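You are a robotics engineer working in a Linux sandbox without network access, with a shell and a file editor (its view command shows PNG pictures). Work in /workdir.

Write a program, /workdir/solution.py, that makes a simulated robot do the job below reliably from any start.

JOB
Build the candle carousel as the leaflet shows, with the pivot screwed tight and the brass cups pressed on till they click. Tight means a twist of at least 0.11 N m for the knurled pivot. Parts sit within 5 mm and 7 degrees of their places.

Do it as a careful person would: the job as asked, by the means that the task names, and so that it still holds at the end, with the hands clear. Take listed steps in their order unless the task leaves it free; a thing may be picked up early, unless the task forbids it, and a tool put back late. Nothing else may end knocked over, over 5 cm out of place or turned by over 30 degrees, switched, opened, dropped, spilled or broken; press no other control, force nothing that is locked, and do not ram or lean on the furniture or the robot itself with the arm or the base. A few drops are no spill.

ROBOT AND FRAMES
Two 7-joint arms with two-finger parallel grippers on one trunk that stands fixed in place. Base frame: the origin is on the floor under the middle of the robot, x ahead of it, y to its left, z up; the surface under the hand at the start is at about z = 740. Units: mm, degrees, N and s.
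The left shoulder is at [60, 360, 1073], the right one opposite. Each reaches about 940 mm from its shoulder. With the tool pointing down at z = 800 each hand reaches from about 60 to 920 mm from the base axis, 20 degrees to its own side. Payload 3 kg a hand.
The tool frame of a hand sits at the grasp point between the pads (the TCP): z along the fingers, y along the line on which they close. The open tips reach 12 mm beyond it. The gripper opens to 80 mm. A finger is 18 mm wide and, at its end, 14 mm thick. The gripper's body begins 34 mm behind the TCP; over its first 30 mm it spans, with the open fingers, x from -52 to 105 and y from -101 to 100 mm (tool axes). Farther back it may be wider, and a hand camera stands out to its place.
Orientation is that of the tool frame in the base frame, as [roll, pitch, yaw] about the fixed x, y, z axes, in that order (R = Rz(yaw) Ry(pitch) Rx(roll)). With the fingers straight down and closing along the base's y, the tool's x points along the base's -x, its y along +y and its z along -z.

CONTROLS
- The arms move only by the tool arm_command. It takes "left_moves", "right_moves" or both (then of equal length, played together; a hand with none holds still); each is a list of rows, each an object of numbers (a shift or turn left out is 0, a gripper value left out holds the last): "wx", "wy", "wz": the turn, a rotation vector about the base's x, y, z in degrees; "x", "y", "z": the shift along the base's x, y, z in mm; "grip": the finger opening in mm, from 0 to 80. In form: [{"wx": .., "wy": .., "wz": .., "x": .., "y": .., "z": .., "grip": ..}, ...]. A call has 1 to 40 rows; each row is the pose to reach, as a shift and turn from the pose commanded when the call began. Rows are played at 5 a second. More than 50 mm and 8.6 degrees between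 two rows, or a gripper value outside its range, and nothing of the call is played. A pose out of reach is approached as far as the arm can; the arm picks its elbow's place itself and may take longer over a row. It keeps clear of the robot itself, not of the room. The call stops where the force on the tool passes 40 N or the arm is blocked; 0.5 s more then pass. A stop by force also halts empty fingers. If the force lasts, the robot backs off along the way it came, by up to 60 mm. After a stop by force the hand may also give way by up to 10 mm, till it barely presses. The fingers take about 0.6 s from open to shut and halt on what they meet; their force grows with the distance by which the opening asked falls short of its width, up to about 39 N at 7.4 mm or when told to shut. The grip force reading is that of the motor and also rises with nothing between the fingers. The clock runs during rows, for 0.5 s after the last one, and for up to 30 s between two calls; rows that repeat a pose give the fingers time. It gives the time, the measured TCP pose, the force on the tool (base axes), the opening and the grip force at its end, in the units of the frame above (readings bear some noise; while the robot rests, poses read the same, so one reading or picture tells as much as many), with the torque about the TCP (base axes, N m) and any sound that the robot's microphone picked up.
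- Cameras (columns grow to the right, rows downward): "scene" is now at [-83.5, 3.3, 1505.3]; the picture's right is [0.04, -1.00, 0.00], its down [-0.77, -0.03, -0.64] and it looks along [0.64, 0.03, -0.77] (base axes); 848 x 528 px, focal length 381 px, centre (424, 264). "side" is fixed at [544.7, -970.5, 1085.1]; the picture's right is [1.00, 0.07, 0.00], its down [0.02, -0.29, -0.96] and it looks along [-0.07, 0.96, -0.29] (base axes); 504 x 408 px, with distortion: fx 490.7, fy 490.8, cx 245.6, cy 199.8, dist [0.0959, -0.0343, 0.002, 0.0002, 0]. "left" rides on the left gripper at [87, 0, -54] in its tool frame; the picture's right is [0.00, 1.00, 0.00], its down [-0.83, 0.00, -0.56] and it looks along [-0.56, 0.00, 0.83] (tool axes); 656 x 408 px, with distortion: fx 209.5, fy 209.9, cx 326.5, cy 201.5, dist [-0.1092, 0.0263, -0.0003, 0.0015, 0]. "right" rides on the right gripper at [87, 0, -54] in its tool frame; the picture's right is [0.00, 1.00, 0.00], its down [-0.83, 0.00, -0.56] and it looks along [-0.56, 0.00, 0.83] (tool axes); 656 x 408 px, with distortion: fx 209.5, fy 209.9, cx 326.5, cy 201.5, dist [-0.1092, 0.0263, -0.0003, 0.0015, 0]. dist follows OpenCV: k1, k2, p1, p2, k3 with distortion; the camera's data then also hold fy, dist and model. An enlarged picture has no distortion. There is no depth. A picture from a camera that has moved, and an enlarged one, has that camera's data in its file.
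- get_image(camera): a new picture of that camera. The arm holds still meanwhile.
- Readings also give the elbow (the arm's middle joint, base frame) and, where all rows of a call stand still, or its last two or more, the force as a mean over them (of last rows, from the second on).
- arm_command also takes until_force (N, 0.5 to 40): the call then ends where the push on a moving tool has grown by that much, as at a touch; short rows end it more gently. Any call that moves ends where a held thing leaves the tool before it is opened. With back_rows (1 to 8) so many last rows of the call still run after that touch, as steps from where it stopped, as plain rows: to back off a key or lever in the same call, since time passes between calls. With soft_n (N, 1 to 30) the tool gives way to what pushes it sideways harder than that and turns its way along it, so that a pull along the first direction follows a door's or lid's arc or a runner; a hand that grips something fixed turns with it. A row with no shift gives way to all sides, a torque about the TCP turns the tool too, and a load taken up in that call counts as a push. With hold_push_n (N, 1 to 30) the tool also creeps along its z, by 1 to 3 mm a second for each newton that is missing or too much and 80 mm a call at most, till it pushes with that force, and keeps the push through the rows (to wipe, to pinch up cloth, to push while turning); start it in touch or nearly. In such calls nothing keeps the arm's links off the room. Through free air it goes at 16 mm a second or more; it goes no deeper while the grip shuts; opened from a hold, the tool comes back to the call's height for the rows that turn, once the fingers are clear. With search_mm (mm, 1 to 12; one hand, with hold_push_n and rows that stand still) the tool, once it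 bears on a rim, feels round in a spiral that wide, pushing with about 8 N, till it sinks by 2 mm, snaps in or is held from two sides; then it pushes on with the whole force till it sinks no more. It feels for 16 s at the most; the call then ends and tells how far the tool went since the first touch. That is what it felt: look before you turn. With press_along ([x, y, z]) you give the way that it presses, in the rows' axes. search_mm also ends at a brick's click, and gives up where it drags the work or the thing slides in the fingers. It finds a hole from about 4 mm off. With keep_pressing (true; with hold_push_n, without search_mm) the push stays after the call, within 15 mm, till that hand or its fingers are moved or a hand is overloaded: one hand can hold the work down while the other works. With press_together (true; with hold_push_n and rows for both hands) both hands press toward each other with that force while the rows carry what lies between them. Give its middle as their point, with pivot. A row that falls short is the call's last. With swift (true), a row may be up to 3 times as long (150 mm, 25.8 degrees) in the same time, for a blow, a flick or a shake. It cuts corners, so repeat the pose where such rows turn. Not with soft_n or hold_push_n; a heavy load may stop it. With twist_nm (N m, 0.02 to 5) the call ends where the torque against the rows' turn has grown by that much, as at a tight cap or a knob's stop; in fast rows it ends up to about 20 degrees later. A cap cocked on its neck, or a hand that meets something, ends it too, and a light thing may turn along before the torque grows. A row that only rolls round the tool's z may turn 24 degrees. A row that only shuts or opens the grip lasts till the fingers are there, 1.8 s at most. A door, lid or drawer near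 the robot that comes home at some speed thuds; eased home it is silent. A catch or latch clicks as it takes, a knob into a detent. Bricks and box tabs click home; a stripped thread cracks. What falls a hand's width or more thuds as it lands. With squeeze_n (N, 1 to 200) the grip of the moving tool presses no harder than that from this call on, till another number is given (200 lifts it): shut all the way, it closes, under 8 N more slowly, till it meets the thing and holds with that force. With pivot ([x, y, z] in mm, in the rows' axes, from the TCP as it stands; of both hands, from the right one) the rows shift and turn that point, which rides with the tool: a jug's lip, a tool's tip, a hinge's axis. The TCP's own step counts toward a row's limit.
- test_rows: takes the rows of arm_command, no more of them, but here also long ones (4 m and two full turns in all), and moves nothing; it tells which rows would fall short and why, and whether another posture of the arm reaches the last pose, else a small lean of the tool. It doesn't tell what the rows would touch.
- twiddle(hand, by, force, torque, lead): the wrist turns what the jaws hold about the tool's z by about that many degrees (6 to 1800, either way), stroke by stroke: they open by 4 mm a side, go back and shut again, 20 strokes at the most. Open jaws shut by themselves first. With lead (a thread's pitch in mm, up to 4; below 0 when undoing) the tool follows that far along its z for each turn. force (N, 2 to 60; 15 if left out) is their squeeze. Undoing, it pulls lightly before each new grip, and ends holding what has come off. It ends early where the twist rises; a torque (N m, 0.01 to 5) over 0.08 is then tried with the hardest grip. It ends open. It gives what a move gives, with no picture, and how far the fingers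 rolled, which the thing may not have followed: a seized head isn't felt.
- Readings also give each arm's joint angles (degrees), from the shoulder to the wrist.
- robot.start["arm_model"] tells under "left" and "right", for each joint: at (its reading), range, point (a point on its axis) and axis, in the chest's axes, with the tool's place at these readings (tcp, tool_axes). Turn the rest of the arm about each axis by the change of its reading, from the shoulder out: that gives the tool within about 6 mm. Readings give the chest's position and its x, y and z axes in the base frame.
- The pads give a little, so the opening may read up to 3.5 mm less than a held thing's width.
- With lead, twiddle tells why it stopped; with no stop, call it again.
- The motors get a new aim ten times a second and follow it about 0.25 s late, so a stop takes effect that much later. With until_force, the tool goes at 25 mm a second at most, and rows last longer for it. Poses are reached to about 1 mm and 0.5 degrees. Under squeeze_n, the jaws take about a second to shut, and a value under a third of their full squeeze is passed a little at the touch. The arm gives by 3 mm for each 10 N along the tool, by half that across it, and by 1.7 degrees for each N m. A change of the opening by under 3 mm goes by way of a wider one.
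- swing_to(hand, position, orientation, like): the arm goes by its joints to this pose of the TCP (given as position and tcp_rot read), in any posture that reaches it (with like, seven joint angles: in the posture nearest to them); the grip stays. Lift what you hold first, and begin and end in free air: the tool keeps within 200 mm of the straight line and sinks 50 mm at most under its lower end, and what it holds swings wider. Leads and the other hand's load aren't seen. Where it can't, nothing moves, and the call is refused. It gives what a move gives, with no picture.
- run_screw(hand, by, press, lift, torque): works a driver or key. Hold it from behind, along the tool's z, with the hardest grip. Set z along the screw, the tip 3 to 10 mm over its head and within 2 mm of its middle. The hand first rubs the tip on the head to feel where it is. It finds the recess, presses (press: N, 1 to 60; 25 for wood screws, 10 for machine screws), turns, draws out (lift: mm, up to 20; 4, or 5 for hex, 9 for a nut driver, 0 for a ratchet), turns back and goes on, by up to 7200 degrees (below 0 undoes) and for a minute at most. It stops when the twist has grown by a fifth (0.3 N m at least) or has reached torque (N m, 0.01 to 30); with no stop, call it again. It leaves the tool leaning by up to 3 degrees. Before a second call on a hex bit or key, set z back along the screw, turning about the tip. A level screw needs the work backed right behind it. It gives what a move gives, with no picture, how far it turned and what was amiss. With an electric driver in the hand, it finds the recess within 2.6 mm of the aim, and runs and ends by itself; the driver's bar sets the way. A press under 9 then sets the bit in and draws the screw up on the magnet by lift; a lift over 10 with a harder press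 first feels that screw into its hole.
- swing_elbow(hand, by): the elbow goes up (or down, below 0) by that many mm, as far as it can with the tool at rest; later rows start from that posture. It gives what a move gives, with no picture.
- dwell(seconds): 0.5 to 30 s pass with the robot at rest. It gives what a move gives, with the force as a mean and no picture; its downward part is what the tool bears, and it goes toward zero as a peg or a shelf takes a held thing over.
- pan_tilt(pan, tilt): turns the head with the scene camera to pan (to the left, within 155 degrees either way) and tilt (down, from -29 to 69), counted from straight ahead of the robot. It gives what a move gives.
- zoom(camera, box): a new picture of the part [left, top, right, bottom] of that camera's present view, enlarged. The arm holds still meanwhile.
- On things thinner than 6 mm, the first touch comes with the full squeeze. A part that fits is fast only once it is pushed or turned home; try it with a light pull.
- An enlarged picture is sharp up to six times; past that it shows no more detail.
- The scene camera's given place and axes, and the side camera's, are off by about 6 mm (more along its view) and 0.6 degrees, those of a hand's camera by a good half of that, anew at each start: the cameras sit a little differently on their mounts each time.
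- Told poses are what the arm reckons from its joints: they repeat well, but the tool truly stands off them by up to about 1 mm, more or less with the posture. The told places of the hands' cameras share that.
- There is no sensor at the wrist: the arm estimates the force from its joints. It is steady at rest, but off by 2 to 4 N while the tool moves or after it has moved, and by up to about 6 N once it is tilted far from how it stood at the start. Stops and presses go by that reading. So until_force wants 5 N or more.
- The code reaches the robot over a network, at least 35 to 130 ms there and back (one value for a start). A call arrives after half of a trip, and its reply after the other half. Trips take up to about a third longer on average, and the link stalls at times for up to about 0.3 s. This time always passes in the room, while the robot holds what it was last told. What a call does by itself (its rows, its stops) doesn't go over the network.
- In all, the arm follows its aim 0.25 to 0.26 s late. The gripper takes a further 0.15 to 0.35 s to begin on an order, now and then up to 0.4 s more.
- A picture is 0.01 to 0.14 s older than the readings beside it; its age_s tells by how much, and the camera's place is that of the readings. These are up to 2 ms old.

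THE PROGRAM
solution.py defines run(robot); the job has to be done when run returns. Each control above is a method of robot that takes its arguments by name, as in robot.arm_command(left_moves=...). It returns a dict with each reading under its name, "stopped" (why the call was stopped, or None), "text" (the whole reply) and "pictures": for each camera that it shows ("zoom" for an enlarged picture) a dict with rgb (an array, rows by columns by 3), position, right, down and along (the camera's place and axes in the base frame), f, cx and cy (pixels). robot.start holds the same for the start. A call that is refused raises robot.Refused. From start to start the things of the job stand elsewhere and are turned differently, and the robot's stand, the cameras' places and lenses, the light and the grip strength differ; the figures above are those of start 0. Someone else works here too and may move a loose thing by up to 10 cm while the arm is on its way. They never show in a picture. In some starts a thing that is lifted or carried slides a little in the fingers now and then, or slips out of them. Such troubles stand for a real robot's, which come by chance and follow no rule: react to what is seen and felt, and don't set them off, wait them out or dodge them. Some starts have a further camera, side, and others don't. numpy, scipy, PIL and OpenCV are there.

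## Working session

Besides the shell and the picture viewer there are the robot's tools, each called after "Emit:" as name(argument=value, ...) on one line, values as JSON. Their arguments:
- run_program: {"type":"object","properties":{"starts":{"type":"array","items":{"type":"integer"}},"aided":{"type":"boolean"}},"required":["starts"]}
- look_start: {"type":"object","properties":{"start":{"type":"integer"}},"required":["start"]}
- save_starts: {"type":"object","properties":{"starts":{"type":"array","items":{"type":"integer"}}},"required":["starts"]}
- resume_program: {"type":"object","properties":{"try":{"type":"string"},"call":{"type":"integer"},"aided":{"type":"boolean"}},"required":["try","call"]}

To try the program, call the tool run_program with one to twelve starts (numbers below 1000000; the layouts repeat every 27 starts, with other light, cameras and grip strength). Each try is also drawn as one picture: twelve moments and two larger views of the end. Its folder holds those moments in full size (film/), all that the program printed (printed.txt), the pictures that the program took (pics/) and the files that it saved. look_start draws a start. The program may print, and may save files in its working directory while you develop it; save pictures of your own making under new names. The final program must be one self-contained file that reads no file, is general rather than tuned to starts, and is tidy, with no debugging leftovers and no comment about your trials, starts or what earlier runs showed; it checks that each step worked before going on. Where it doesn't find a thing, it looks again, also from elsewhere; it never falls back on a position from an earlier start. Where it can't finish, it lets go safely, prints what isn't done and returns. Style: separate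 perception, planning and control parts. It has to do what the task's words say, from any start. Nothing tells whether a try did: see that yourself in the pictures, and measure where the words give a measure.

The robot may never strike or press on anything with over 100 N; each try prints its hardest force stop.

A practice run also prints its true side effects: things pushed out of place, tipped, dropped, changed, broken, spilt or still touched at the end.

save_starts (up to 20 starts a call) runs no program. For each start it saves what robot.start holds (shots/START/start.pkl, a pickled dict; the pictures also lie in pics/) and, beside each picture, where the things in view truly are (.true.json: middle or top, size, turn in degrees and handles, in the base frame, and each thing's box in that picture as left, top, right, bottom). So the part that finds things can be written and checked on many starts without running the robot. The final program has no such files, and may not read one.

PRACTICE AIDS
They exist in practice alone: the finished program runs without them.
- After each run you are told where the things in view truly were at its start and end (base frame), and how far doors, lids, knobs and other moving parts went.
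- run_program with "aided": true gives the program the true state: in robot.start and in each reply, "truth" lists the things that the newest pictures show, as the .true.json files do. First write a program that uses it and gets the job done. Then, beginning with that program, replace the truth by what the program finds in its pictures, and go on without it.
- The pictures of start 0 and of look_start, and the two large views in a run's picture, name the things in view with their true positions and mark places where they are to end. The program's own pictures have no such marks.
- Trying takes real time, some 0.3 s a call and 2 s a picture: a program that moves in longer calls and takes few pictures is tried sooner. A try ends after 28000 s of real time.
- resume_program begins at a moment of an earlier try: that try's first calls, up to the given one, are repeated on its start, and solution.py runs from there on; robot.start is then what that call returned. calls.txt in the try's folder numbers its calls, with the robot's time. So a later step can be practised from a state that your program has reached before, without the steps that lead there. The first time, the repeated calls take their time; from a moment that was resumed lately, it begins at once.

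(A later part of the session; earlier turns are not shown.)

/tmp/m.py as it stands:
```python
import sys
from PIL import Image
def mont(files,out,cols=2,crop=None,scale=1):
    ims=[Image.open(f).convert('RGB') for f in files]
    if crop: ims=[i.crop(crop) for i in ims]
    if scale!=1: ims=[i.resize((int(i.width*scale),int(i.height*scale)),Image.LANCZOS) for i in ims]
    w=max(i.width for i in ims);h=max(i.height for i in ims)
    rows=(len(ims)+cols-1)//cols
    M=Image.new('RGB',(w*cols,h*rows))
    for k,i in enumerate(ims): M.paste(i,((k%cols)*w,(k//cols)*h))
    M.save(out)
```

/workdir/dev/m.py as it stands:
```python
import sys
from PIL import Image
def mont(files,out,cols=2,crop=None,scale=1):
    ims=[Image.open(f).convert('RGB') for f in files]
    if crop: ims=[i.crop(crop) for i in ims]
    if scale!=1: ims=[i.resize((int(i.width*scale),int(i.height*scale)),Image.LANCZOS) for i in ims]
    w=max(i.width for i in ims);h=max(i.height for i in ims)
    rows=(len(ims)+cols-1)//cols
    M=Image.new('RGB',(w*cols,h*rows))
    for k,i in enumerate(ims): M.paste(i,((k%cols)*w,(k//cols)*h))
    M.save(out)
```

View /workdir/v/a.png

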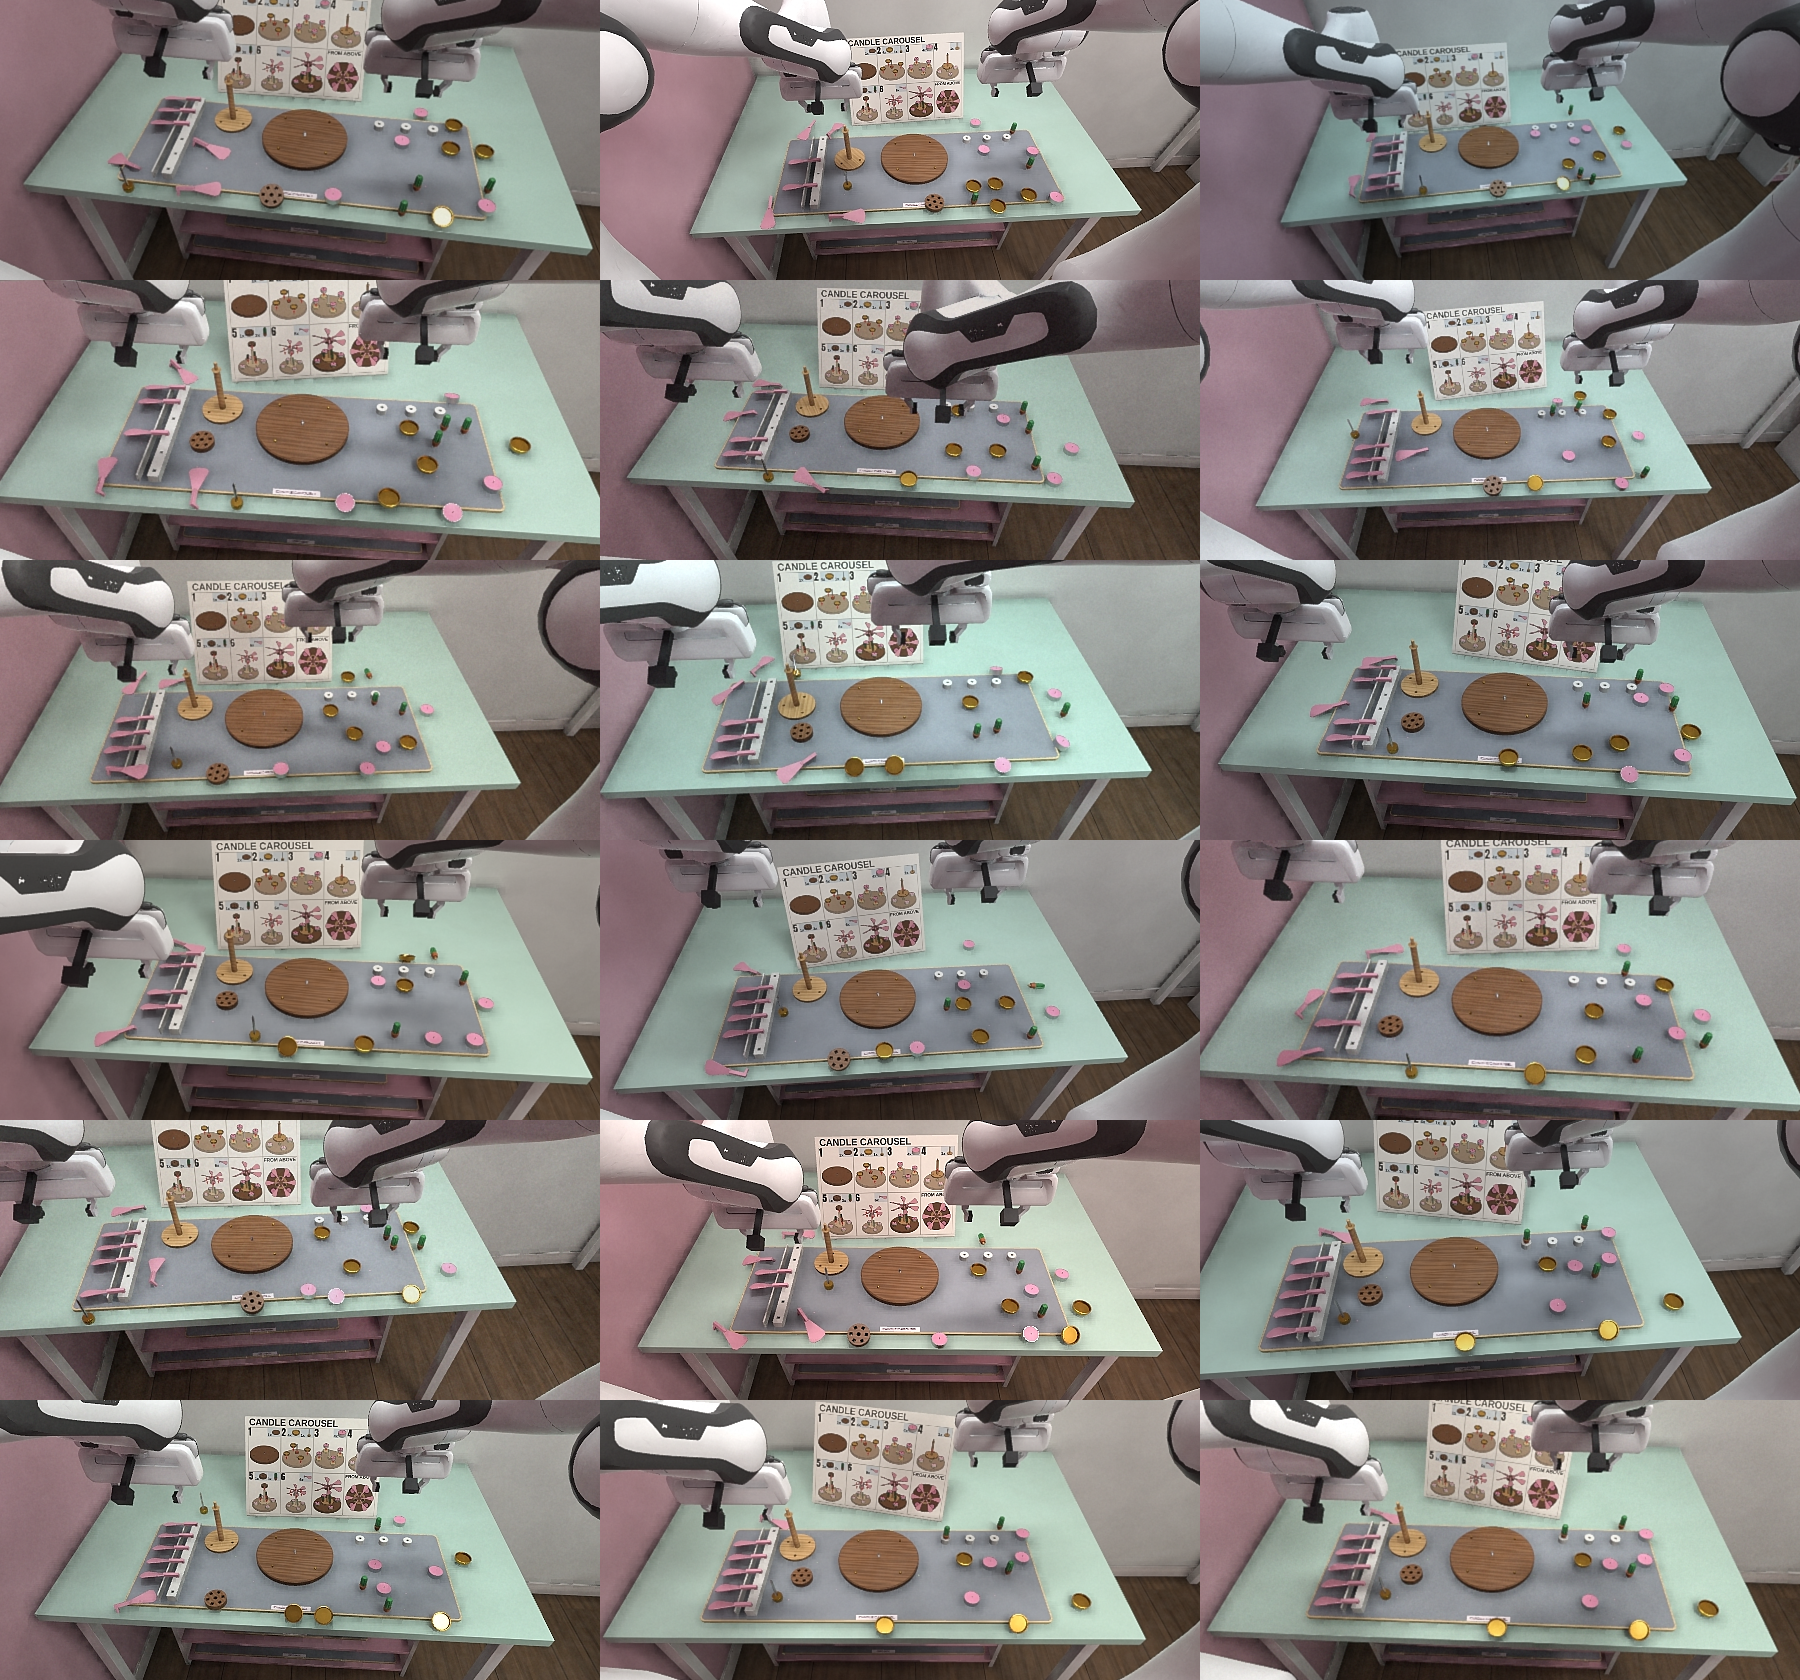

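```bash
cd /workdir && cat > solution.py <<'E'
import numpy as np, time
def run(robot):
    for b in ([365,60,565,220],[365,80,465,155],[455,85,560,160],[365,140,465,215],[450,145,555,220]):
        t=time.time()
        r=robot.zoom(camera='scene',box=b)
        print(time.time()-t, r['text'], {k:(v if k!='rgb' else v.shape) for k,v in r['pictures']['zoom'].items()})
    for b in ([365,210,485,305],[290,165,390,290],[200,190,340,330],[490,170,640,250],[510,240,680,380],[410,320,480,370]):
        r=robot.zoom(camera='scene',box=b)
    print(r.keys())
    print(r.get('truth'))
    print(dir(robot))
E
```

```text
(no output)
```

Emit:
run_program(starts=[3], aided=true)

```text
start 3: the program ran to its end; ended at 1 s after 11 calls; force stops 0; side effects: none; picture: runs/003_start3/film.png
truly, at the start (base frame, mm): carousel turntable middle [533.0, 290.0, 823.0], turned -90.0 degrees; wooden cactus figure middle [570.0, -337.0, 775.0], turned 7.0 degrees; wooden cactus figure middle [660.0, -211.0, 766.0], turned -127.0 degrees; wooden cactus figure middle [263.0, -203.0, 766.0], turned 24.0 degrees; round pink tealight middle [741.0, -231.0, 748.0], turned 94.0 degrees; round pink tealight middle [292.0, -148.0, 757.0], turned 31.0 degrees; round pink tealight middle [284.0, -255.0, 756.0], turned 159.0 degrees; round pink tealight middle [437.0, -259.0, 757.0], turned -44.0 degrees; vane hub middle [418.0, 290.0, 757.0], turned -90.0 degrees; pink vane middle [363.0, 512.0, 751.0], turned -113.0 degrees; pink vane middle [677.0, 364.0, 746.0], turned 9.0 degrees; pink vane middle [422.0, 442.0, 771.0], turned 90.0 degrees; pink vane middle [474.0, 442.0, 771.0], turned 90.0 degrees; pink vane middle [597.0, 445.0, 751.0], turned -20.0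 degrees; pink vane middle [326.0, 312.0, 755.0], turned -108.0 degrees; knurled pivot middle [264.0, 25.0, 779.0], turned -114.0 degrees
truly, at the end (base frame, mm): carousel turntable middle [533.0, 290.0, 823.0], turned -90.0 degrees; wooden cactus figure middle [570.0, -337.0, 775.0], turned 7.0 degrees; wooden cactus figure middle [660.0, -211.0, 766.0], turned -127.0 degrees; wooden cactus figure middle [263.0, -203.0, 766.0], turned 24.0 degrees; round pink tealight middle [741.0, -231.0, 748.0], turned 94.0 degrees; round pink tealight middle [292.0, -148.0, 757.0], turned 31.0 degrees; round pink tealight middle [284.0, -255.0, 756.0], turned 159.0 degrees; round pink tealight middle [437.0, -259.0, 757.0], turned -44.0 degrees; vane hub middle [418.0, 290.0, 757.0], turned -90.0 degrees; pink vane middle [363.0, 512.0, 751.0], turned -113.0 degrees; pink vane middle [677.0, 364.0, 746.0], turned 9.0 degrees; pink vane middle [422.0, 442.0, 771.0], turned 90.0 degrees; pink vane middle [474.0, 442.0, 771.0], turned 90.0 degrees; pink vane middle [597.0, 445.0, 751.0], turned -20.0 degrees; pink vane middle [326.0, 312.0, 755.0], turned -108.0 degrees; knurled pivot middle [264.0, 25.0, 779.0], turned -114.0 degrees
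: [749.0, 800.0]}, {'name': 'wooden cactus figure', 'centre': [660.0, -211.0, 766.0], 'size': [19.0, 19.0, 52.0], 'yaw': -127.0, 'tilt': 0, 'foot_top_z': [740.0, 791.0]}, {'name': 'wooden cactus figure', 'centre': [263.0, -203.0, 766.0], 'size': [19.0, 19.0, 52.0], 'yaw': 24.0, 'tilt': 0, 'foot_top_z': [740.0, 791.0]}, {'name': 'round pink tealight', 'centre': [741.0, -231.0, 748.0], 'size': [38.0, 38.0, 16.0], 'yaw': 94.0, 'tilt': 0, 'foot_top_z': [740.0, 755.0]}, {'name': 'round pink tealight', 'centre': [292.0, -148.0, 757.0], 'size': [38.0, 38.0, 16.0], 'yaw': 31.0, 'tilt': 0, 'foot_top_z': [749.0, 765.0]}, {'name': 'round pink tealight', 'centre': [284.0, -255.0, 756.0], 'size': [38.0, 38.0, 16.0], 'yaw': 159.0, 'tilt': 30, 'foot_top_z': [737.0, 774.0]}, {'name': 'round pink tealight', 'centre': [437.0, -259.0, 757.0], 'size': [38.0, 38.0, 16.0], 'yaw': -44.0, 'tilt': 0, 'foot_top_z': [749.0, 764.0]}, {'name': 'vane hub', 'centre': [418.0, 290.0, 757.0], 'size': [56.0, 56.0, 16.0], 'yaw': -90.0, 'tilt': 0, 'foot_top_z': [749.0, 765.0]}, {'name': 'pink vane', 'centre': [363.0, 512.0, 751.0], 'size': [103.0, 40.0, 30.0], 'yaw': -113.0, 'tilt': 28, 'foot_top_z': [725.0, 777.0]}, {'name': 'pink vane', 'centre': [677.0, 364.0, 746.0], 'size': [103.0, 40.0, 30.0], 'yaw': 9.0, 'tilt': 31, 'foot_top_z': [715.0, 777.0]}, {'name': 'pink vane', 'centre': [422.0, 442.0, 771.0], 'size': [103.0, 40.0, 30.0], 'yaw': 90.0, 'tilt': 3, 'foot_top_z': [753.0, 789.0]}, {'name': 'pink vane', 'centre': [474.0, 442.0, 771.0], 'size': [103.0, 40.0, 30.0], 'yaw': 90.0, 'tilt': 3, 'foot_top_z': [753.0, 789.0]}, {'name': 'pink vane', 'centre': [597.0, 445.0, 751.0], 'size': [103.0, 40.0, 30.0], 'yaw': -20.0, 'tilt': 34, 'foot_top_z': [716.0, 786.0]}, {'name': 'pink vane', 'centre': [326.0, 312.0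, 755.0], 'size': [103.0, 40.0, 30.0], 'yaw': -108.0, 'tilt': 31, 'foot_top_z': [724.0, 786.0]}, {'name': 'knurled pivot', 'centre': [264.0, 25.0, 779.0], 'size': [26.0, 26.0, 78.0], 'yaw': -114.0, 'tilt': 0, 'foot_top_z': [740.0, 818.0]}]
['Refused', '__class__', '__delattr__', '__dict__', '__dir__', '__doc__', '__eq__', '__firstlineno__', '__format__', '__ge__', '__getattr__', '__getattribute__', '__getstate__', '__gt__', '__hash__', '__init__', '__init_subclass__', '__le__', '__lt__', '__module__', '__ne__', '__new__', '__reduce__', '__reduce_ex__', '__repr__', '__setattr__', '__sizeof__', '__static_attributes__', '__str__', '__subclasshook__', '__weakref__', '_answer', '_n', 'start']
```

```bash
cd /workdir && ls -R runs | head -70; head -c 2500 runs/003_start3/printed.txt; cat runs/003_start3/calls.txt
```

```text
runs:
003_start3

runs/003_start3:
calls.txt
film
film.png
pics
printed.txt
solution.py

runs/003_start3/film:
00_0s.png
01_0s.png
02_0s.png
03_0s.png
04_0s.png
05_0s.png
06_1s.png
07_1s.png
08_1s.png
09_1s.png
10_1s.png
11_1s.png

runs/003_start3/pics:
000_left.json
000_left.png
000_right.json
000_right.png
000_scene.json
000_scene.png
000_side.json
000_side.png
001_zoom.json
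001_zoom.png
002_zoom.json
002_zoom.png
003_zoom.json
003_zoom.png
004_zoom.json
004_zoom.png
005_zoom.json
005_zoom.png
006_zoom.json
006_zoom.png
007_zoom.json
007_zoom.png
008_zoom.json
008_zoom.png
009_zoom.json
009_zoom.png
010_zoom.json
010_zoom.png
011_zoom.json
011_zoom.png
0.6480343341827393 3.30 times; it has an f, cx and cy of its own {'position': array([ -88.1,   10.4, 1500.2]), 'right': array([ 0.136 , -0.9907,  0.    ]), 'down': array([-0.8005, -0.1098, -0.5892]), 'along': array([ 0.5837,  0.0801, -0.808 ]), 'f': 1394.6, 'cx': 288.7, 'cy': 673.2, 'age_s': 0.095, 'rgb': (528, 848, 3)}
0.4630558490753174 7.04 times; it has an f, cx and cy of its own {'position': array([ -88.1,   10.4, 1500.2]), 'right': array([ 0.1359, -0.9907,  0.    ]), 'down': array([-0.8005, -0.1098, -0.5892]), 'along': array([ 0.5837,  0.0801, -0.808 ]), 'f': 2975.2, 'cx': 487.4, 'cy': 1295.4, 'age_s': 0.095, 'rgb': (528, 848, 3)}
0.46089673042297363 7.04 times; it has an f, cx and cy of its own {'position': array([ -88.1,   10.4, 1500.2]), 'right': array([ 0.1359, -0.9907,  0.    ]), 'down': array([-0.8005, -0.1098, -0.5892]), 'along': array([ 0.5837,  0.0801, -0.808 ]), 'f': 2975.2, 'cx': -163.8, 'cy': 1260.2, 'age_s': 0.085, 'rgb': (528, 848, 3)}
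0.46776866912841797 7.04 times; it has an f, cx and cy of its own {'position': array([ -88.1,   10.4, 1500.2]), 'right': array([ 0.136 , -0.9907,  0.    ]), 'down': array([-0.8005, -0.1098, -0.5892]), 'along': array([ 0.5837,  0.0801, -0.808 ]), 'f': 2975.2, 'cx': 487.4, 'cy': 873.0, 'age_s': 0.096, 'rgb': (528, 848, 3)}
0.5168578624725342 7.04 times; it has an f, cx and cy of its own {'position': array([ -88.1,   10.4, 1500.2]), 'right': array([ 0.136 , -0.9907,  0.    ]), 'down': array([-0.8005, -0.1098, -0.5892]), 'along': array([ 0.5837,  0.0801, -0.808 ]), 'f': 2975.2, 'cx': -128.6, 'cy': 837.8, 'age_s': 0.096, 'rgb': (528, 848, 3)}
dict_keys(['stopped', 'text', '10.56 times; it has an f, cx and cy of its own', 'truth', 'pictures'])
[{'name': 'carousel turntable', 'centre': [533.0, 290.0, 823.0], 'size': [100.0, 100.0, 148.0], 'yaw': -90.0, 'tilt': 0, 'foot_top_z': [749.0, 897.0]}, {'name': 'wooden cactus figure', 'centre': [570.0, -337.0, 775.0], 'size': [19.0, 19.0, 52.0], 'yaw': 7.0, 'tilt': 0, 'foot_top_z': [749.0, 800.0]}, {'name': 'wooden cactus figure', 'centre': [660.0, -211.0, 766.0], 'size': [19.0, 19.0, 52.0], 'yaw': -127.0, 'tilt': 0, 'foot_top_z': [740.0, 791.0]}, {'name': 'wooden cactus figure', 'centre': [263.0, -203.0, 766.0], 'size': [19.0, 19.0, 52.0], 'yaw': 24.0, 'tilt': 0, 'foot_top_z': [740.0, 791.0]}, {'name': 'round pink tealight', 'centre': [741.0, -231.0, 748.0], 'size': [38.0, 38.0, 16.0], 'yaw': 94.0, 'tilt': 0, 'foot_top_z': [740.0, 755.0]}, {'name': 'round pink tealight'1 0.1 s zoom
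2 0.2 s zoom
3 0.3 s zoom
4 0.4 s zoom
5 0.5 s zoom
6 0.6 s zoom
7 0.7 s zoom
8 0.8 s zoom
9 0.9 s zoom
10 1.1 s zoom
11 1.2 s zoom
```

```bash
cd /workdir/dev && python3 -c "
from m import *
mont([f'../runs/003_start3/pics/{i:03d}_zoom.png' for i in range(2,6)],'../v/a.png',2)
mont([f'../runs/003_start3/pics/{i:03d}_zoom.png' for i in range(6,12)],'../v/b.png',2)
"
```

```text
(no output)
```

View /workdir/v/a.png

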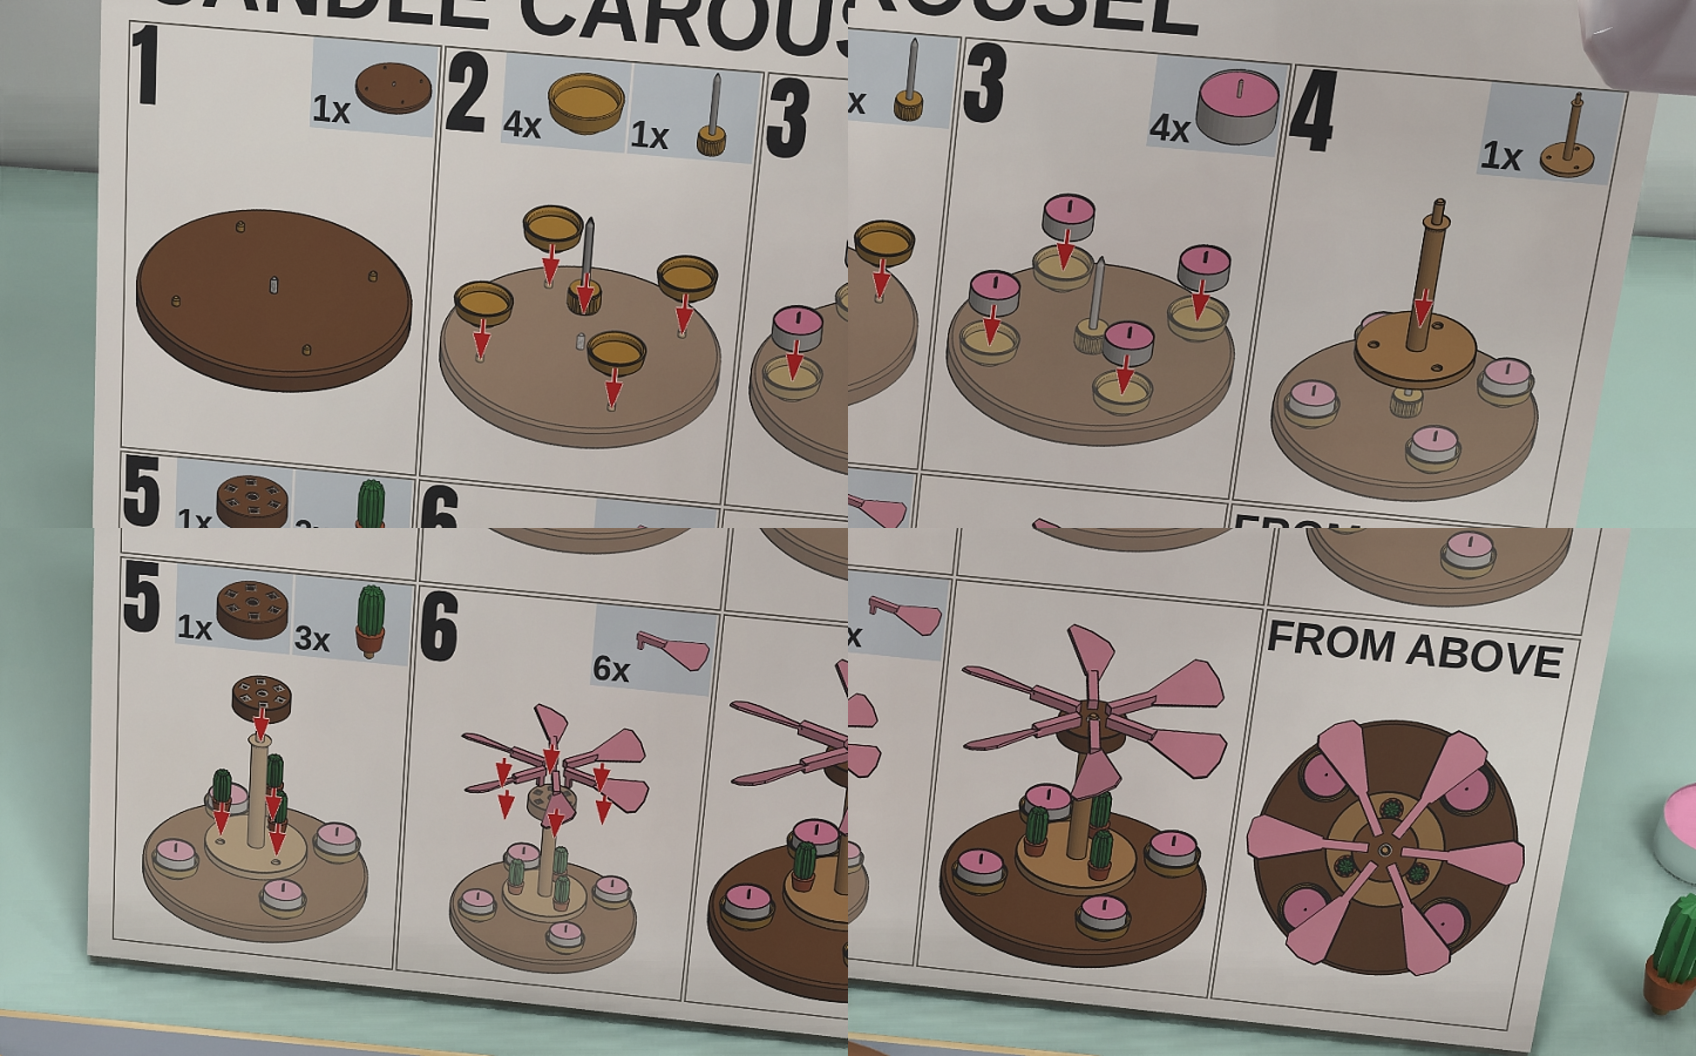

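View /workdir/v/b.png

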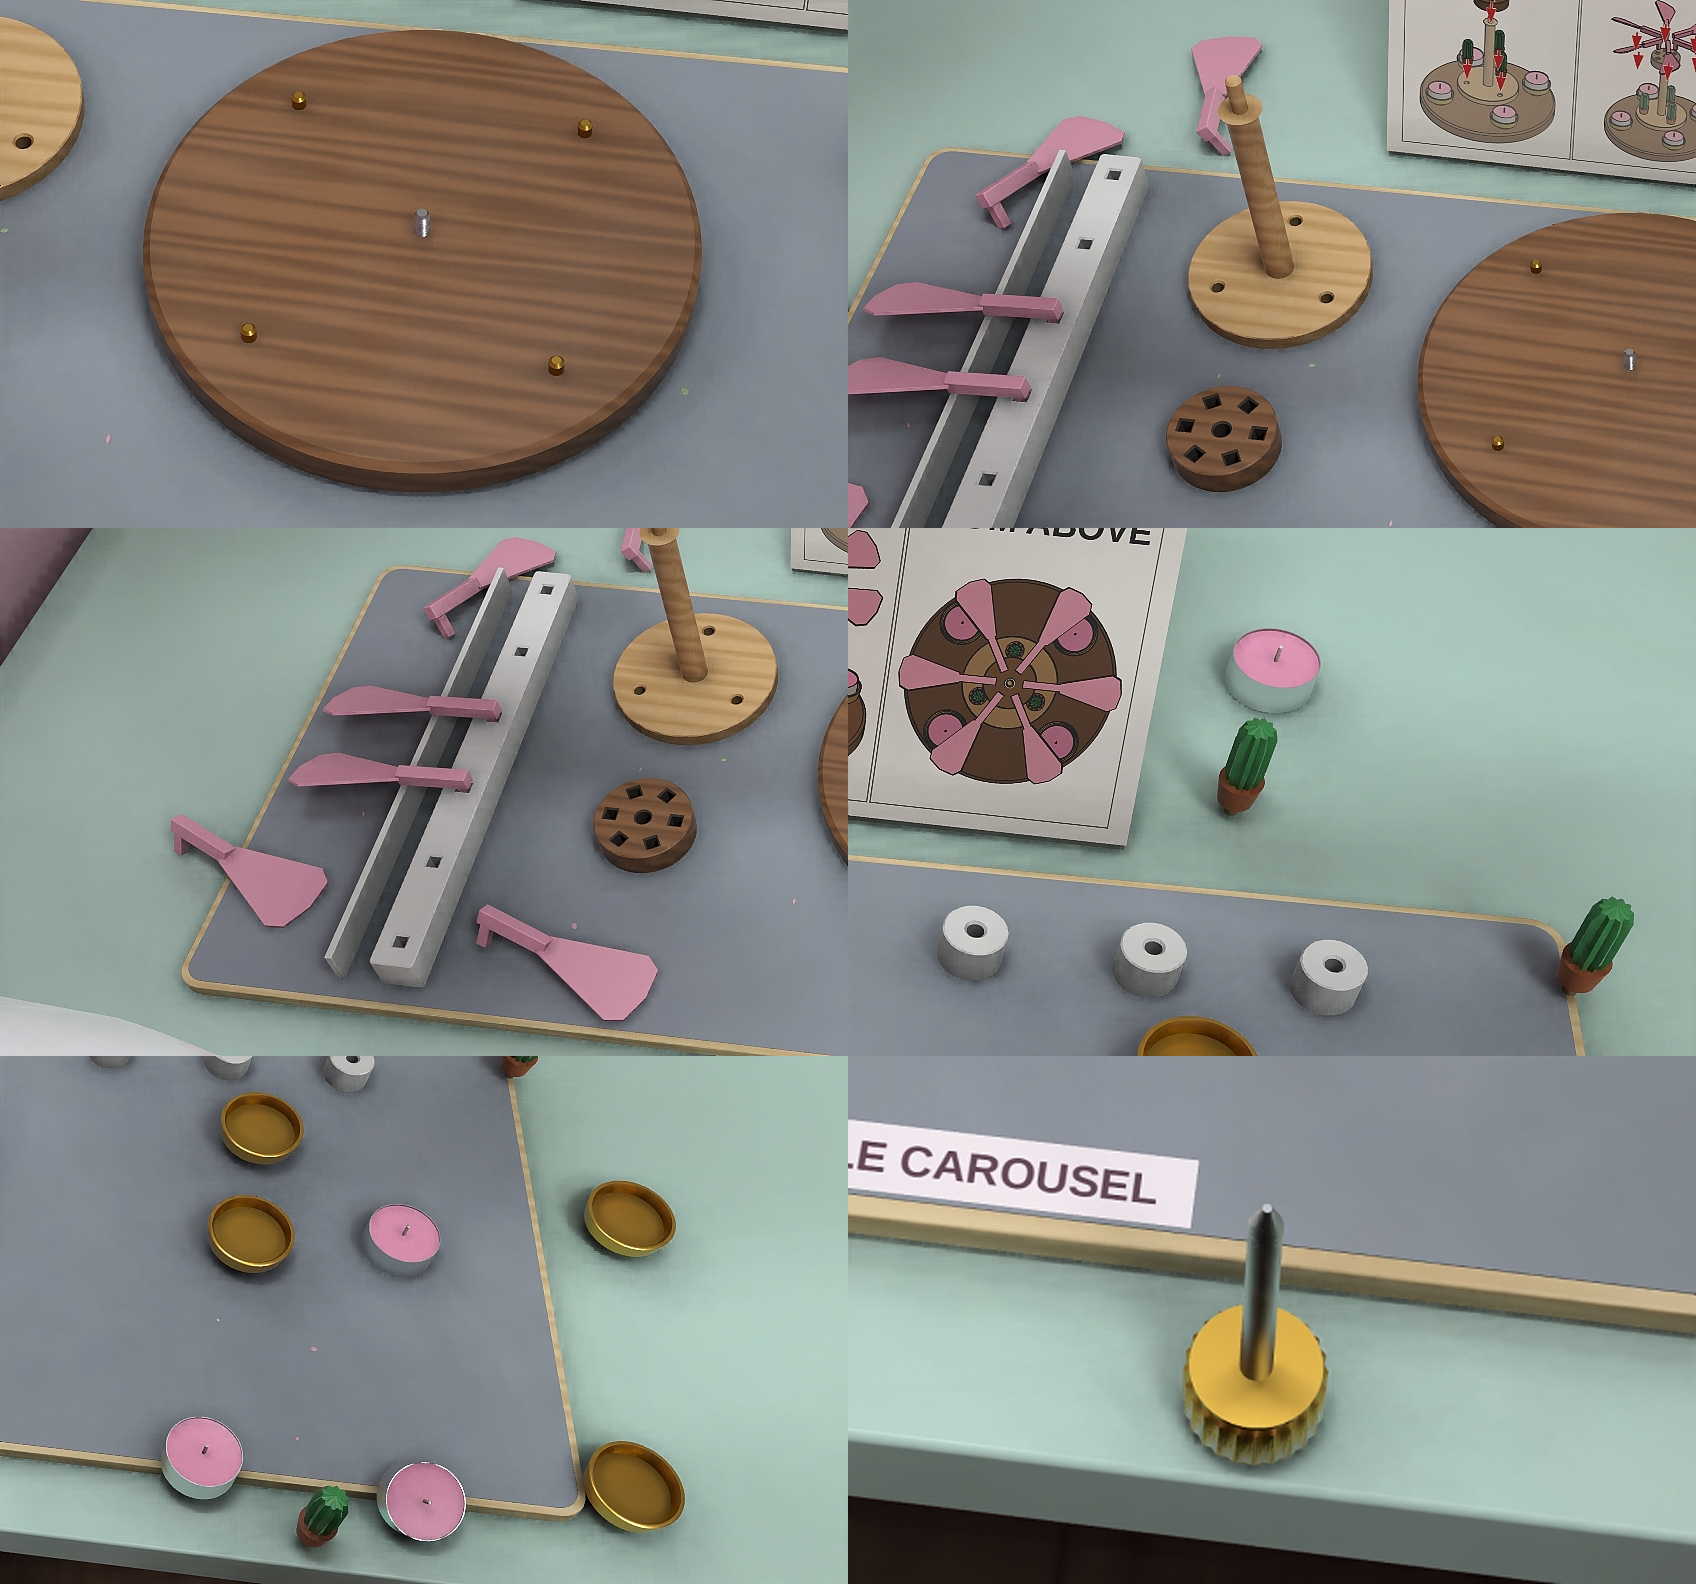

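```bash
cd /workdir && cat > dev/xlib.py <<'E'
import numpy as np, time, cv2, os, pickle
from scipy.spatial.transform import Rotation as Rot
def rv(v): return Rot.from_rotvec(np.radians(np.asarray(v,float))).as_matrix()
def Rz(a): return rv([0,0,a])
def Ry(a): return rv([0,a,0])
def Rx(a): return rv([a,0,0])
DOWN=np.diag([-1.,1,-1])
class X:
    def __init__(s,robot):
        s.r=robot; s.st=dict(robot.start); s.n=0; s.verbose=True
    def call(s,name,**k):
        t=time.time(); r=getattr(s.r,name)(**k); s.n+=1
        s.st.update(r); s.last=r; s.dt=time.time()-t
        return r
    def pose(s,h):
        return np.array(s.st[h+'_position']),Rot.from_euler('xyz',s.st[h+'_tcp_rot'],degrees=True).as_matrix()
    def show(s,h,tag=''):
        st=s.st
        extra=[l for l in s.last['text'].split('\n') if not l.startswith(('left_','right_','time','chest','head'))]
        print(f"#{s.n} {tag} t={st['time']} rt={s.dt:.1f} p={st[h+'_position']} r={st[h+'_tcp_rot']} F={st[h+'_ft_force']} T={st[h+'_torque']} w={st[h+'_grip_width']} gf={st[h+'_gripper_force']}",s.last['stopped'],extra)
    def move(s,h,p=None,R=None,grip=None,step=45,astep=8,hold=0,tag='move',**k):
        p0,R0=s.pose(h)
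        p=p0 if p is None else np.asarray(p,float); R=R0 if R is None else R
        w=np.degrees(Rot.from_matrix(R@R0.T).as_rotvec()); d=p-p0
        n=int(max(1,np.ceil(np.linalg.norm(d)/step),np.ceil(np.linalg.norm(w)/astep)))
        rows=[]
        for i in list(range(1,n+1))+[n]*hold:
            a=i/n; row=dict(zip(('x','y','z','wx','wy','wz'),map(float,np.r_[d*a,w*a])))
            if grip is not None: row['grip']=grip
            rows.append(row)
        r=s.call('arm_command',**{h+'_moves':rows},**k)
        if s.verbose: s.show(h,tag+str(np.round(p,1).tolist()))
        return r
    def rows(s,h,rows,tag='rows',**k):
        r=s.call('arm_command',**{h+'_moves':rows},**k)
        if s.verbose: s.show(h,tag)
        return r
    def grip(s,h,w,**k): return s.rows(h,[{'grip':w}],'grip',**k)
    def cam(s,c):
        p=s.r.start['pictures'][c] if c in s.r.start.get('pictures',{}) else None
        if c in('left','right'):
            t,R=s.pose(c)
            return dict(position=t+R@[87,0,-54],right=R@[0,1,0],down=R@[-.827,0,-.562],along=R@[-.562,0,.827],f=p['f'],fy=p['fy'],cx=p['cx'],cy=p['cy'],dist=p['dist'])
        return p
    def zoom(s,c,pt,rad):
        k=s.cam(c); M=np.array([k['right'],k['down'],k['along']]); q=M@(np.asarray(pt,float)-k['position'])
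        K=np.array([[k['f'],0,k['cx']],[0,k.get('fy',k['f']),k['cy']],[0,0,1]])
        uv=cv2.projectPoints(q[None],np.zeros(3),np.zeros(3),K,np.array(k.get('dist',np.zeros(5)),float))[0].ravel()
        r=rad*k['f']/q[2]
        box=[float(uv[0]-r),float(uv[1]-r),float(uv[0]+r),float(uv[1]+r)]
        try: z=s.call('zoom',camera=c,box=box)['pictures']['zoom']
        except s.r.Refused as e:
            print('refused',e,box); return None
        q2=np.array([z['right'],z['down'],z['along']])@(pt-z['position'])
        print(f'#{s.n} zoom',c,np.round(box),z['f'],z['rgb'].shape,np.round(q2[:2]/q2[2]*z['f']+[z['cx'],z['cy']]),f'rt={s.dt:.1f}')
        return z
    def truth(s,name):
        return [t for t in s.st['truth'] if name in t['name']]
def lookpose(pt,R,dist):
    return np.asarray(pt,float)-R@(np.array([87,0,-54])+dist*np.array([-.562,0,.827]))
E
cat > solution.py <<'E'
import sys,os
print(os.getcwd(),os.listdir('.'),os.path.exists('/workdir/dev'))
E
cat dev/xlib.py >> solution.py; cat >> solution.py <<'E'
def run(robot):
    x=X(robot)
    r=x.move('right',[545,-560,960],DOWN)
    print(r['text'],r.keys(),r['pictures'].keys())
    x.zoom('side',[545,-560,1030],140)
    x.zoom('side',[545,-560,980],40)
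    x.move('right',[545,-560,960],Rz(90)@DOWN)
    x.zoom('side',[545,-560,1030],140)
    x.zoom('side',[545,-560,980],70)
    x.call('get_image',camera='right')
    x.zoom('right',[545,-560,960],40)
    x.grip('right',20)
    x.zoom('side',[545,-560,980],40)
    x.zoom('right',[545,-560,960],25)
    x.move('right',[545,-560,960],Rz(-90)@DOWN)
    x.zoom('side',[545,-560,1030],140)
    x.move('right',[545,-560,960],DOWN)
    x.move('right',[545,-600,960],Rx(-100)@DOWN)
    x.zoom('side',[545,-560,960],140)
    print(x.st['right_joint angles'])
    print(robot.test_rows(right_moves=[{'x':600}])['text'])
E
```

```text
(no output)
```

Emit:
run_program(starts=[0], aided=true)

```text
start 0: the program ran to its end; ended at 19 s after 17 calls; force stops 0; side effects: none; picture: runs/004_start0/film.png
truly, at the start (base frame, mm): carousel turntable middle [629.0, 271.0, 823.0], turned 89.0 degrees; wooden cactus figure middle [718.0, -319.0, 766.0], turned 122.0 degrees; wooden cactus figure middle [537.0, -305.0, 775.0], turned -7.0 degrees; wooden cactus figure middle [658.0, -150.0, 783.0], turned 128.0 degrees; round pink tealight middle [450.0, -197.0, 757.0], turned -55.0 degrees; round pink tealight middle [680.0, -377.0, 757.0], turned 76.0 degrees; round pink tealight middle [568.0, -262.0, 757.0], turned -89.0 degrees; round pink tealight middle [587.0, -354.0, 757.0], turned -26.0 degrees; vane hub middle [518.0, 240.0, 757.0], turned -90.0 degrees; pink vane middle [418.0, 392.0, 771.0], turned 90.0 degrees; pink vane middle [470.0, 392.0, 771.0], turned 90.0 degrees; pink vane middle [522.0, 392.0, 771.0], turned 90.0 degrees; pink vane middle [574.0, 392.0, 771.0], turned 90.0 degrees; pink vane middle [626.0, 392.0, 771.0], turned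 90.0 degrees; pink vane middle [739.0, 360.0, 747.0], turned -109.0 degrees; knurled pivot middle [454.0, 291.0, 788.0], turned 131.0 degrees
truly, at the end (base frame, mm): carousel turntable middle [629.0, 271.0, 823.0], turned 89.0 degrees; wooden cactus figure middle [718.0, -319.0, 766.0], turned 122.0 degrees; wooden cactus figure middle [537.0, -305.0, 775.0], turned -7.0 degrees; wooden cactus figure middle [658.0, -150.0, 783.0], turned 128.0 degrees; round pink tealight middle [450.0, -197.0, 757.0], turned -55.0 degrees; round pink tealight middle [680.0, -377.0, 757.0], turned 76.0 degrees; round pink tealight middle [568.0, -262.0, 757.0], turned -89.0 degrees; round pink tealight middle [587.0, -354.0, 757.0], turned -26.0 degrees; vane hub middle [518.0, 240.0, 757.0], turned -90.0 degrees; pink vane middle [418.0, 392.0, 771.0], turned 90.0 degrees; pink vane middle [470.0, 392.0, 771.0], turned 90.0 degrees; pink vane middle [522.0, 392.0, 771.0], turned 90.0 degrees; pink vane middle [574.0, 392.0, 771.0], turned 90.0 degrees; pink vane middle [626.0, 392.0, 771.0], turned 90.0 degrees; pink vane middle [739.0, 360.0, 747.0], turned -109.0 degrees; knurled pivot middle [454.0, 291.0, 788.0], turned 131.0 degrees
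85154969]
#2 zoom side [232. 134. 325. 227.] 2159.9 (408, 504, 3) [252. 204.] rt=0.7
#3 move[545.0, -560.0, 960.0] t=6.7 rt=1.7 p=[545.0, -560.3, 959.5] r=[180.0, -0.2, -89.9] F=[-0.7, 0.9, -2.2] T=[-0.19, -0.13, 0.11] w=79.9 gf=0.1 None ["right joints allow a turn about the tool's z of: [230.0, -90.0]"]
refused -46.584389340271315 is not a number from 0 to 408 [111.31881983024317, -46.584389340271315, 447.98378768601134, 290.0805785154969]
#4 zoom side [197.  99. 360. 261.] 1235.8 (408, 504, 3) [253. 204.] rt=0.5
#6 zoom right [237. 204. 416. 384.] 435.8 (412, 656, 3) [320. 192.] rt=0.5
#7 grip t=9.3 rt=1.0 p=[544.3, -561.3, 959.3] r=[180.0, -0.2, -89.9] F=[1.1, 2.0, -2.1] T=[-0.3, 0.11, 0.08] w=20.4 gf=0.1 None ["right joints allow a turn about the tool's z of: [230.0, -90.0]"]
#8 zoom side [232. 134. 325. 227.] 2159.9 (408, 504, 3) [252. 204.] rt=0.5
#9 zoom right [269. 240. 381. 352.] 709.6 (412, 656, 3) [313. 197.] rt=0.6
#10 move[545.0, -560.0, 960.0] t=16.6 rt=3.2 p=[544.4, -558.8, 960.1] r=[179.9, 0.2, 54.6] F=[-0.4, -0.3, -0.3] T=[0.02, -0.05, 0.0] w=20.4 gf=0.0 None ['right hand out of reach, approached as far as the arm can: row 19 (row 19: joint 2, 7 at its end (1 is at the shoulder); short by 1.0 mm and 4.0 degrees)', "right joints allow a turn about the tool's z of: [320.0, 0.0]"]
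refused -46.584389340271315 is not a number from 0 to 408 [111.31881983024317, -46.584389340271315, 447.98378768601134, 290.0805785154969]
#11 move[545.0, -560.0, 960.0] t=17.6 rt=0.5 p=[544.4, -559.0, 960.0] r=[179.9, 0.3, 54.6] F=[-0.2, 0.2, 0.0] T=[-0.04, -0.06, 0.02] w=20.4 gf=0.0 None ['right hand out of reach, approached as far as the arm can: row 1 (row 1: joint 2, 7 at its end (1 is at the shoulder); short by 0.0 mm and 8.0 degrees)', "right joints allow a turn about the tool's z of: [320.0, 0.0]"]
#12 move[545.0, -600.0, 960.0] t=18.4 rt=0.4 p=[544.5, -558.3, 960.1] r=[-179.7, 0.6, 55.1] F=[0.2, 0.0, 0.8] T=[-0.02, 0.01, -0.01] w=20.4 gf=0.0 None ['right hand out of reach, approached as far as the arm can: row 1 (row 1: joint 2, 7 at its end (1 is at the shoulder); short by 3.0 mm and 7.0 degrees)', "right joints allow a turn about the tool's z of: [320.0, 0.0]"]
#13 zoom side [118.  42. 438. 363.] 630.9 (408, 504, 3) [253. 205.] rt=0.5
[-96.5, 98.3, 105.7, 123.5, -88.4, 108.3, -208.9]
right hand would fall short: row 1 (row 1: joint 2, 7 at its end (1 is at the shoulder); short by 563.0 mm and 1.0 degrees; no clear posture reaches the last pose from here)
```

```bash
cd /workdir && head -c 2500 runs/004_start0/printed.txt; ls runs/004_start0/pics; cd dev; python3 -c "
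from m import *
import glob
mont([f for f in sorted(glob.glob('../runs/004_start0/pics/*.png')) if '000_' not in f],'../v/a.png',3)"
```

```text
/workdir/runs/004_start0 ['.link', 'solution.py', 'printed.txt', 'pics'] True
#1 move[545.0, -560.0, 960.0] t=3.4 rt=1.9 p=[545.7, -559.0, 960.8] r=[-180.0, 0.0, -180.0] F=[0.3, 0.8, 0.4] T=[-0.22, 0.05, 0.08] w=79.9 gf=0.1 None ["right joints allow a turn about the tool's z of: [140.0, -180.0]"]
time: 3.4
left_position: [488.7, 335.0, 997.3]
left_tcp_rot: [180.0, 0.0, 180.0]
left_ft_force: [0.1, -1.3, 0.7]
left_torque: [0.13, 0.02, -0.05]
left_grip_width: 79.9
left_gripper_force: 0.1
left_joint angles: [-0.5, -14.6, 3.8, 146.5, 1.3, 48.1, 2.4]
left_elbow: [60.0, 354.8, 1399.9]
right_position: [545.7, -559.0, 960.8]
right_tcp_rot: [-180.0, 0.0, -180.0]
right_ft_force: [0.3, 0.8, 0.4]
right_torque: [-0.22, 0.05, 0.08]
right_grip_width: 79.9
right_gripper_force: 0.1
right_joint angles: [-2.4, 4.8, -19.9, 130.6, 2.3, 44.9, -24.0]
right_elbow: [162.0, -393.0, 1381.1]
right joints allow a turn about the tool's z of: [140.0, -180.0]
chest position: [0.1, -0.0, 1073.2]
chest axes: [[1.0, 0.0, 0.0], [0.0, 1.0, 0.0], [0.0, 0.0, 1.0]]
head pan, tilt: [2.4, 50.2] dict_keys(['stopped', 'text', 'time', 'left_position', 'left_tcp_rot', 'left_ft_force', 'left_torque', 'left_grip_width', 'left_gripper_force', 'left_joint angles', 'left_elbow', 'right_position', 'right_tcp_rot', 'right_ft_force', 'right_torque', 'right_grip_width', 'right_gripper_force', 'right_joint angles', 'right_elbow', "right joints allow a turn about the tool's z of", 'chest position', 'chest axes', 'head pan, tilt', 'truth', 'pictures']) dict_keys([])
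refused -46.584389340271315 is not a number from 0 to 408 [111.31881983024317, -46.584389340271315, 447.98378768601134, 290.0805785154969]
#2 zoom side [232. 134. 325. 227.] 2159.9 (408, 504, 3) [252. 204.] rt=0.7
#3 move[545.0, -560.0, 960.0] t=6.7 rt=1.7 p=[545.0, -560.3, 959.5] r=[180.0, -0.2, -89.9] F=[-0.7, 0.9, -2.2] T=[-0.19, -0.13, 0.11] w=79.9 gf=0.1 None ["right joints allow a turn about the tool's z of: [230.0, -90.0]"]
refused -46.584389340271315 is not a number from 0 to 408 [111.31881983024317, -46.584389340271315, 447.98378768601134, 290.0805785154969]
#4 zoom side [197.  99. 360. 261.] 1235.8 (408, 504, 3) [253. 204.] rt=0.5
#6 zoom right [237. 204. 416. 384.] 435.8 (412, 656, 3) [320. 192.] rt=0.5
#7 grip t=9.3 rt=1.0 p=[544.3, -561.3, 959.3] r=[180.0, -0.2, -89.9] F=[1.1, 2.0, -2.1] T=[-0.3, 0.11, 0.08] w=20.4 gf=0.1 None ["right joints allow a turn about the tool's z of: [230.0, -90.0]"]
#8 zoom side [232. 134. 325. 227.] 2159.9 (408000_left.json
000_left.png
000_right.json
000_right.png
000_scene.json
000_scene.png
000_side.json
000_side.png
002_zoom.json
002_zoom.png
005_zoom.json
005_zoom.png
006_right.json
006_right.png
007_zoom.json
007_zoom.png
009_zoom.json
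009_zoom.png
010_zoom.json
010_zoom.png
015_zoom.json
015_zoom.png
```

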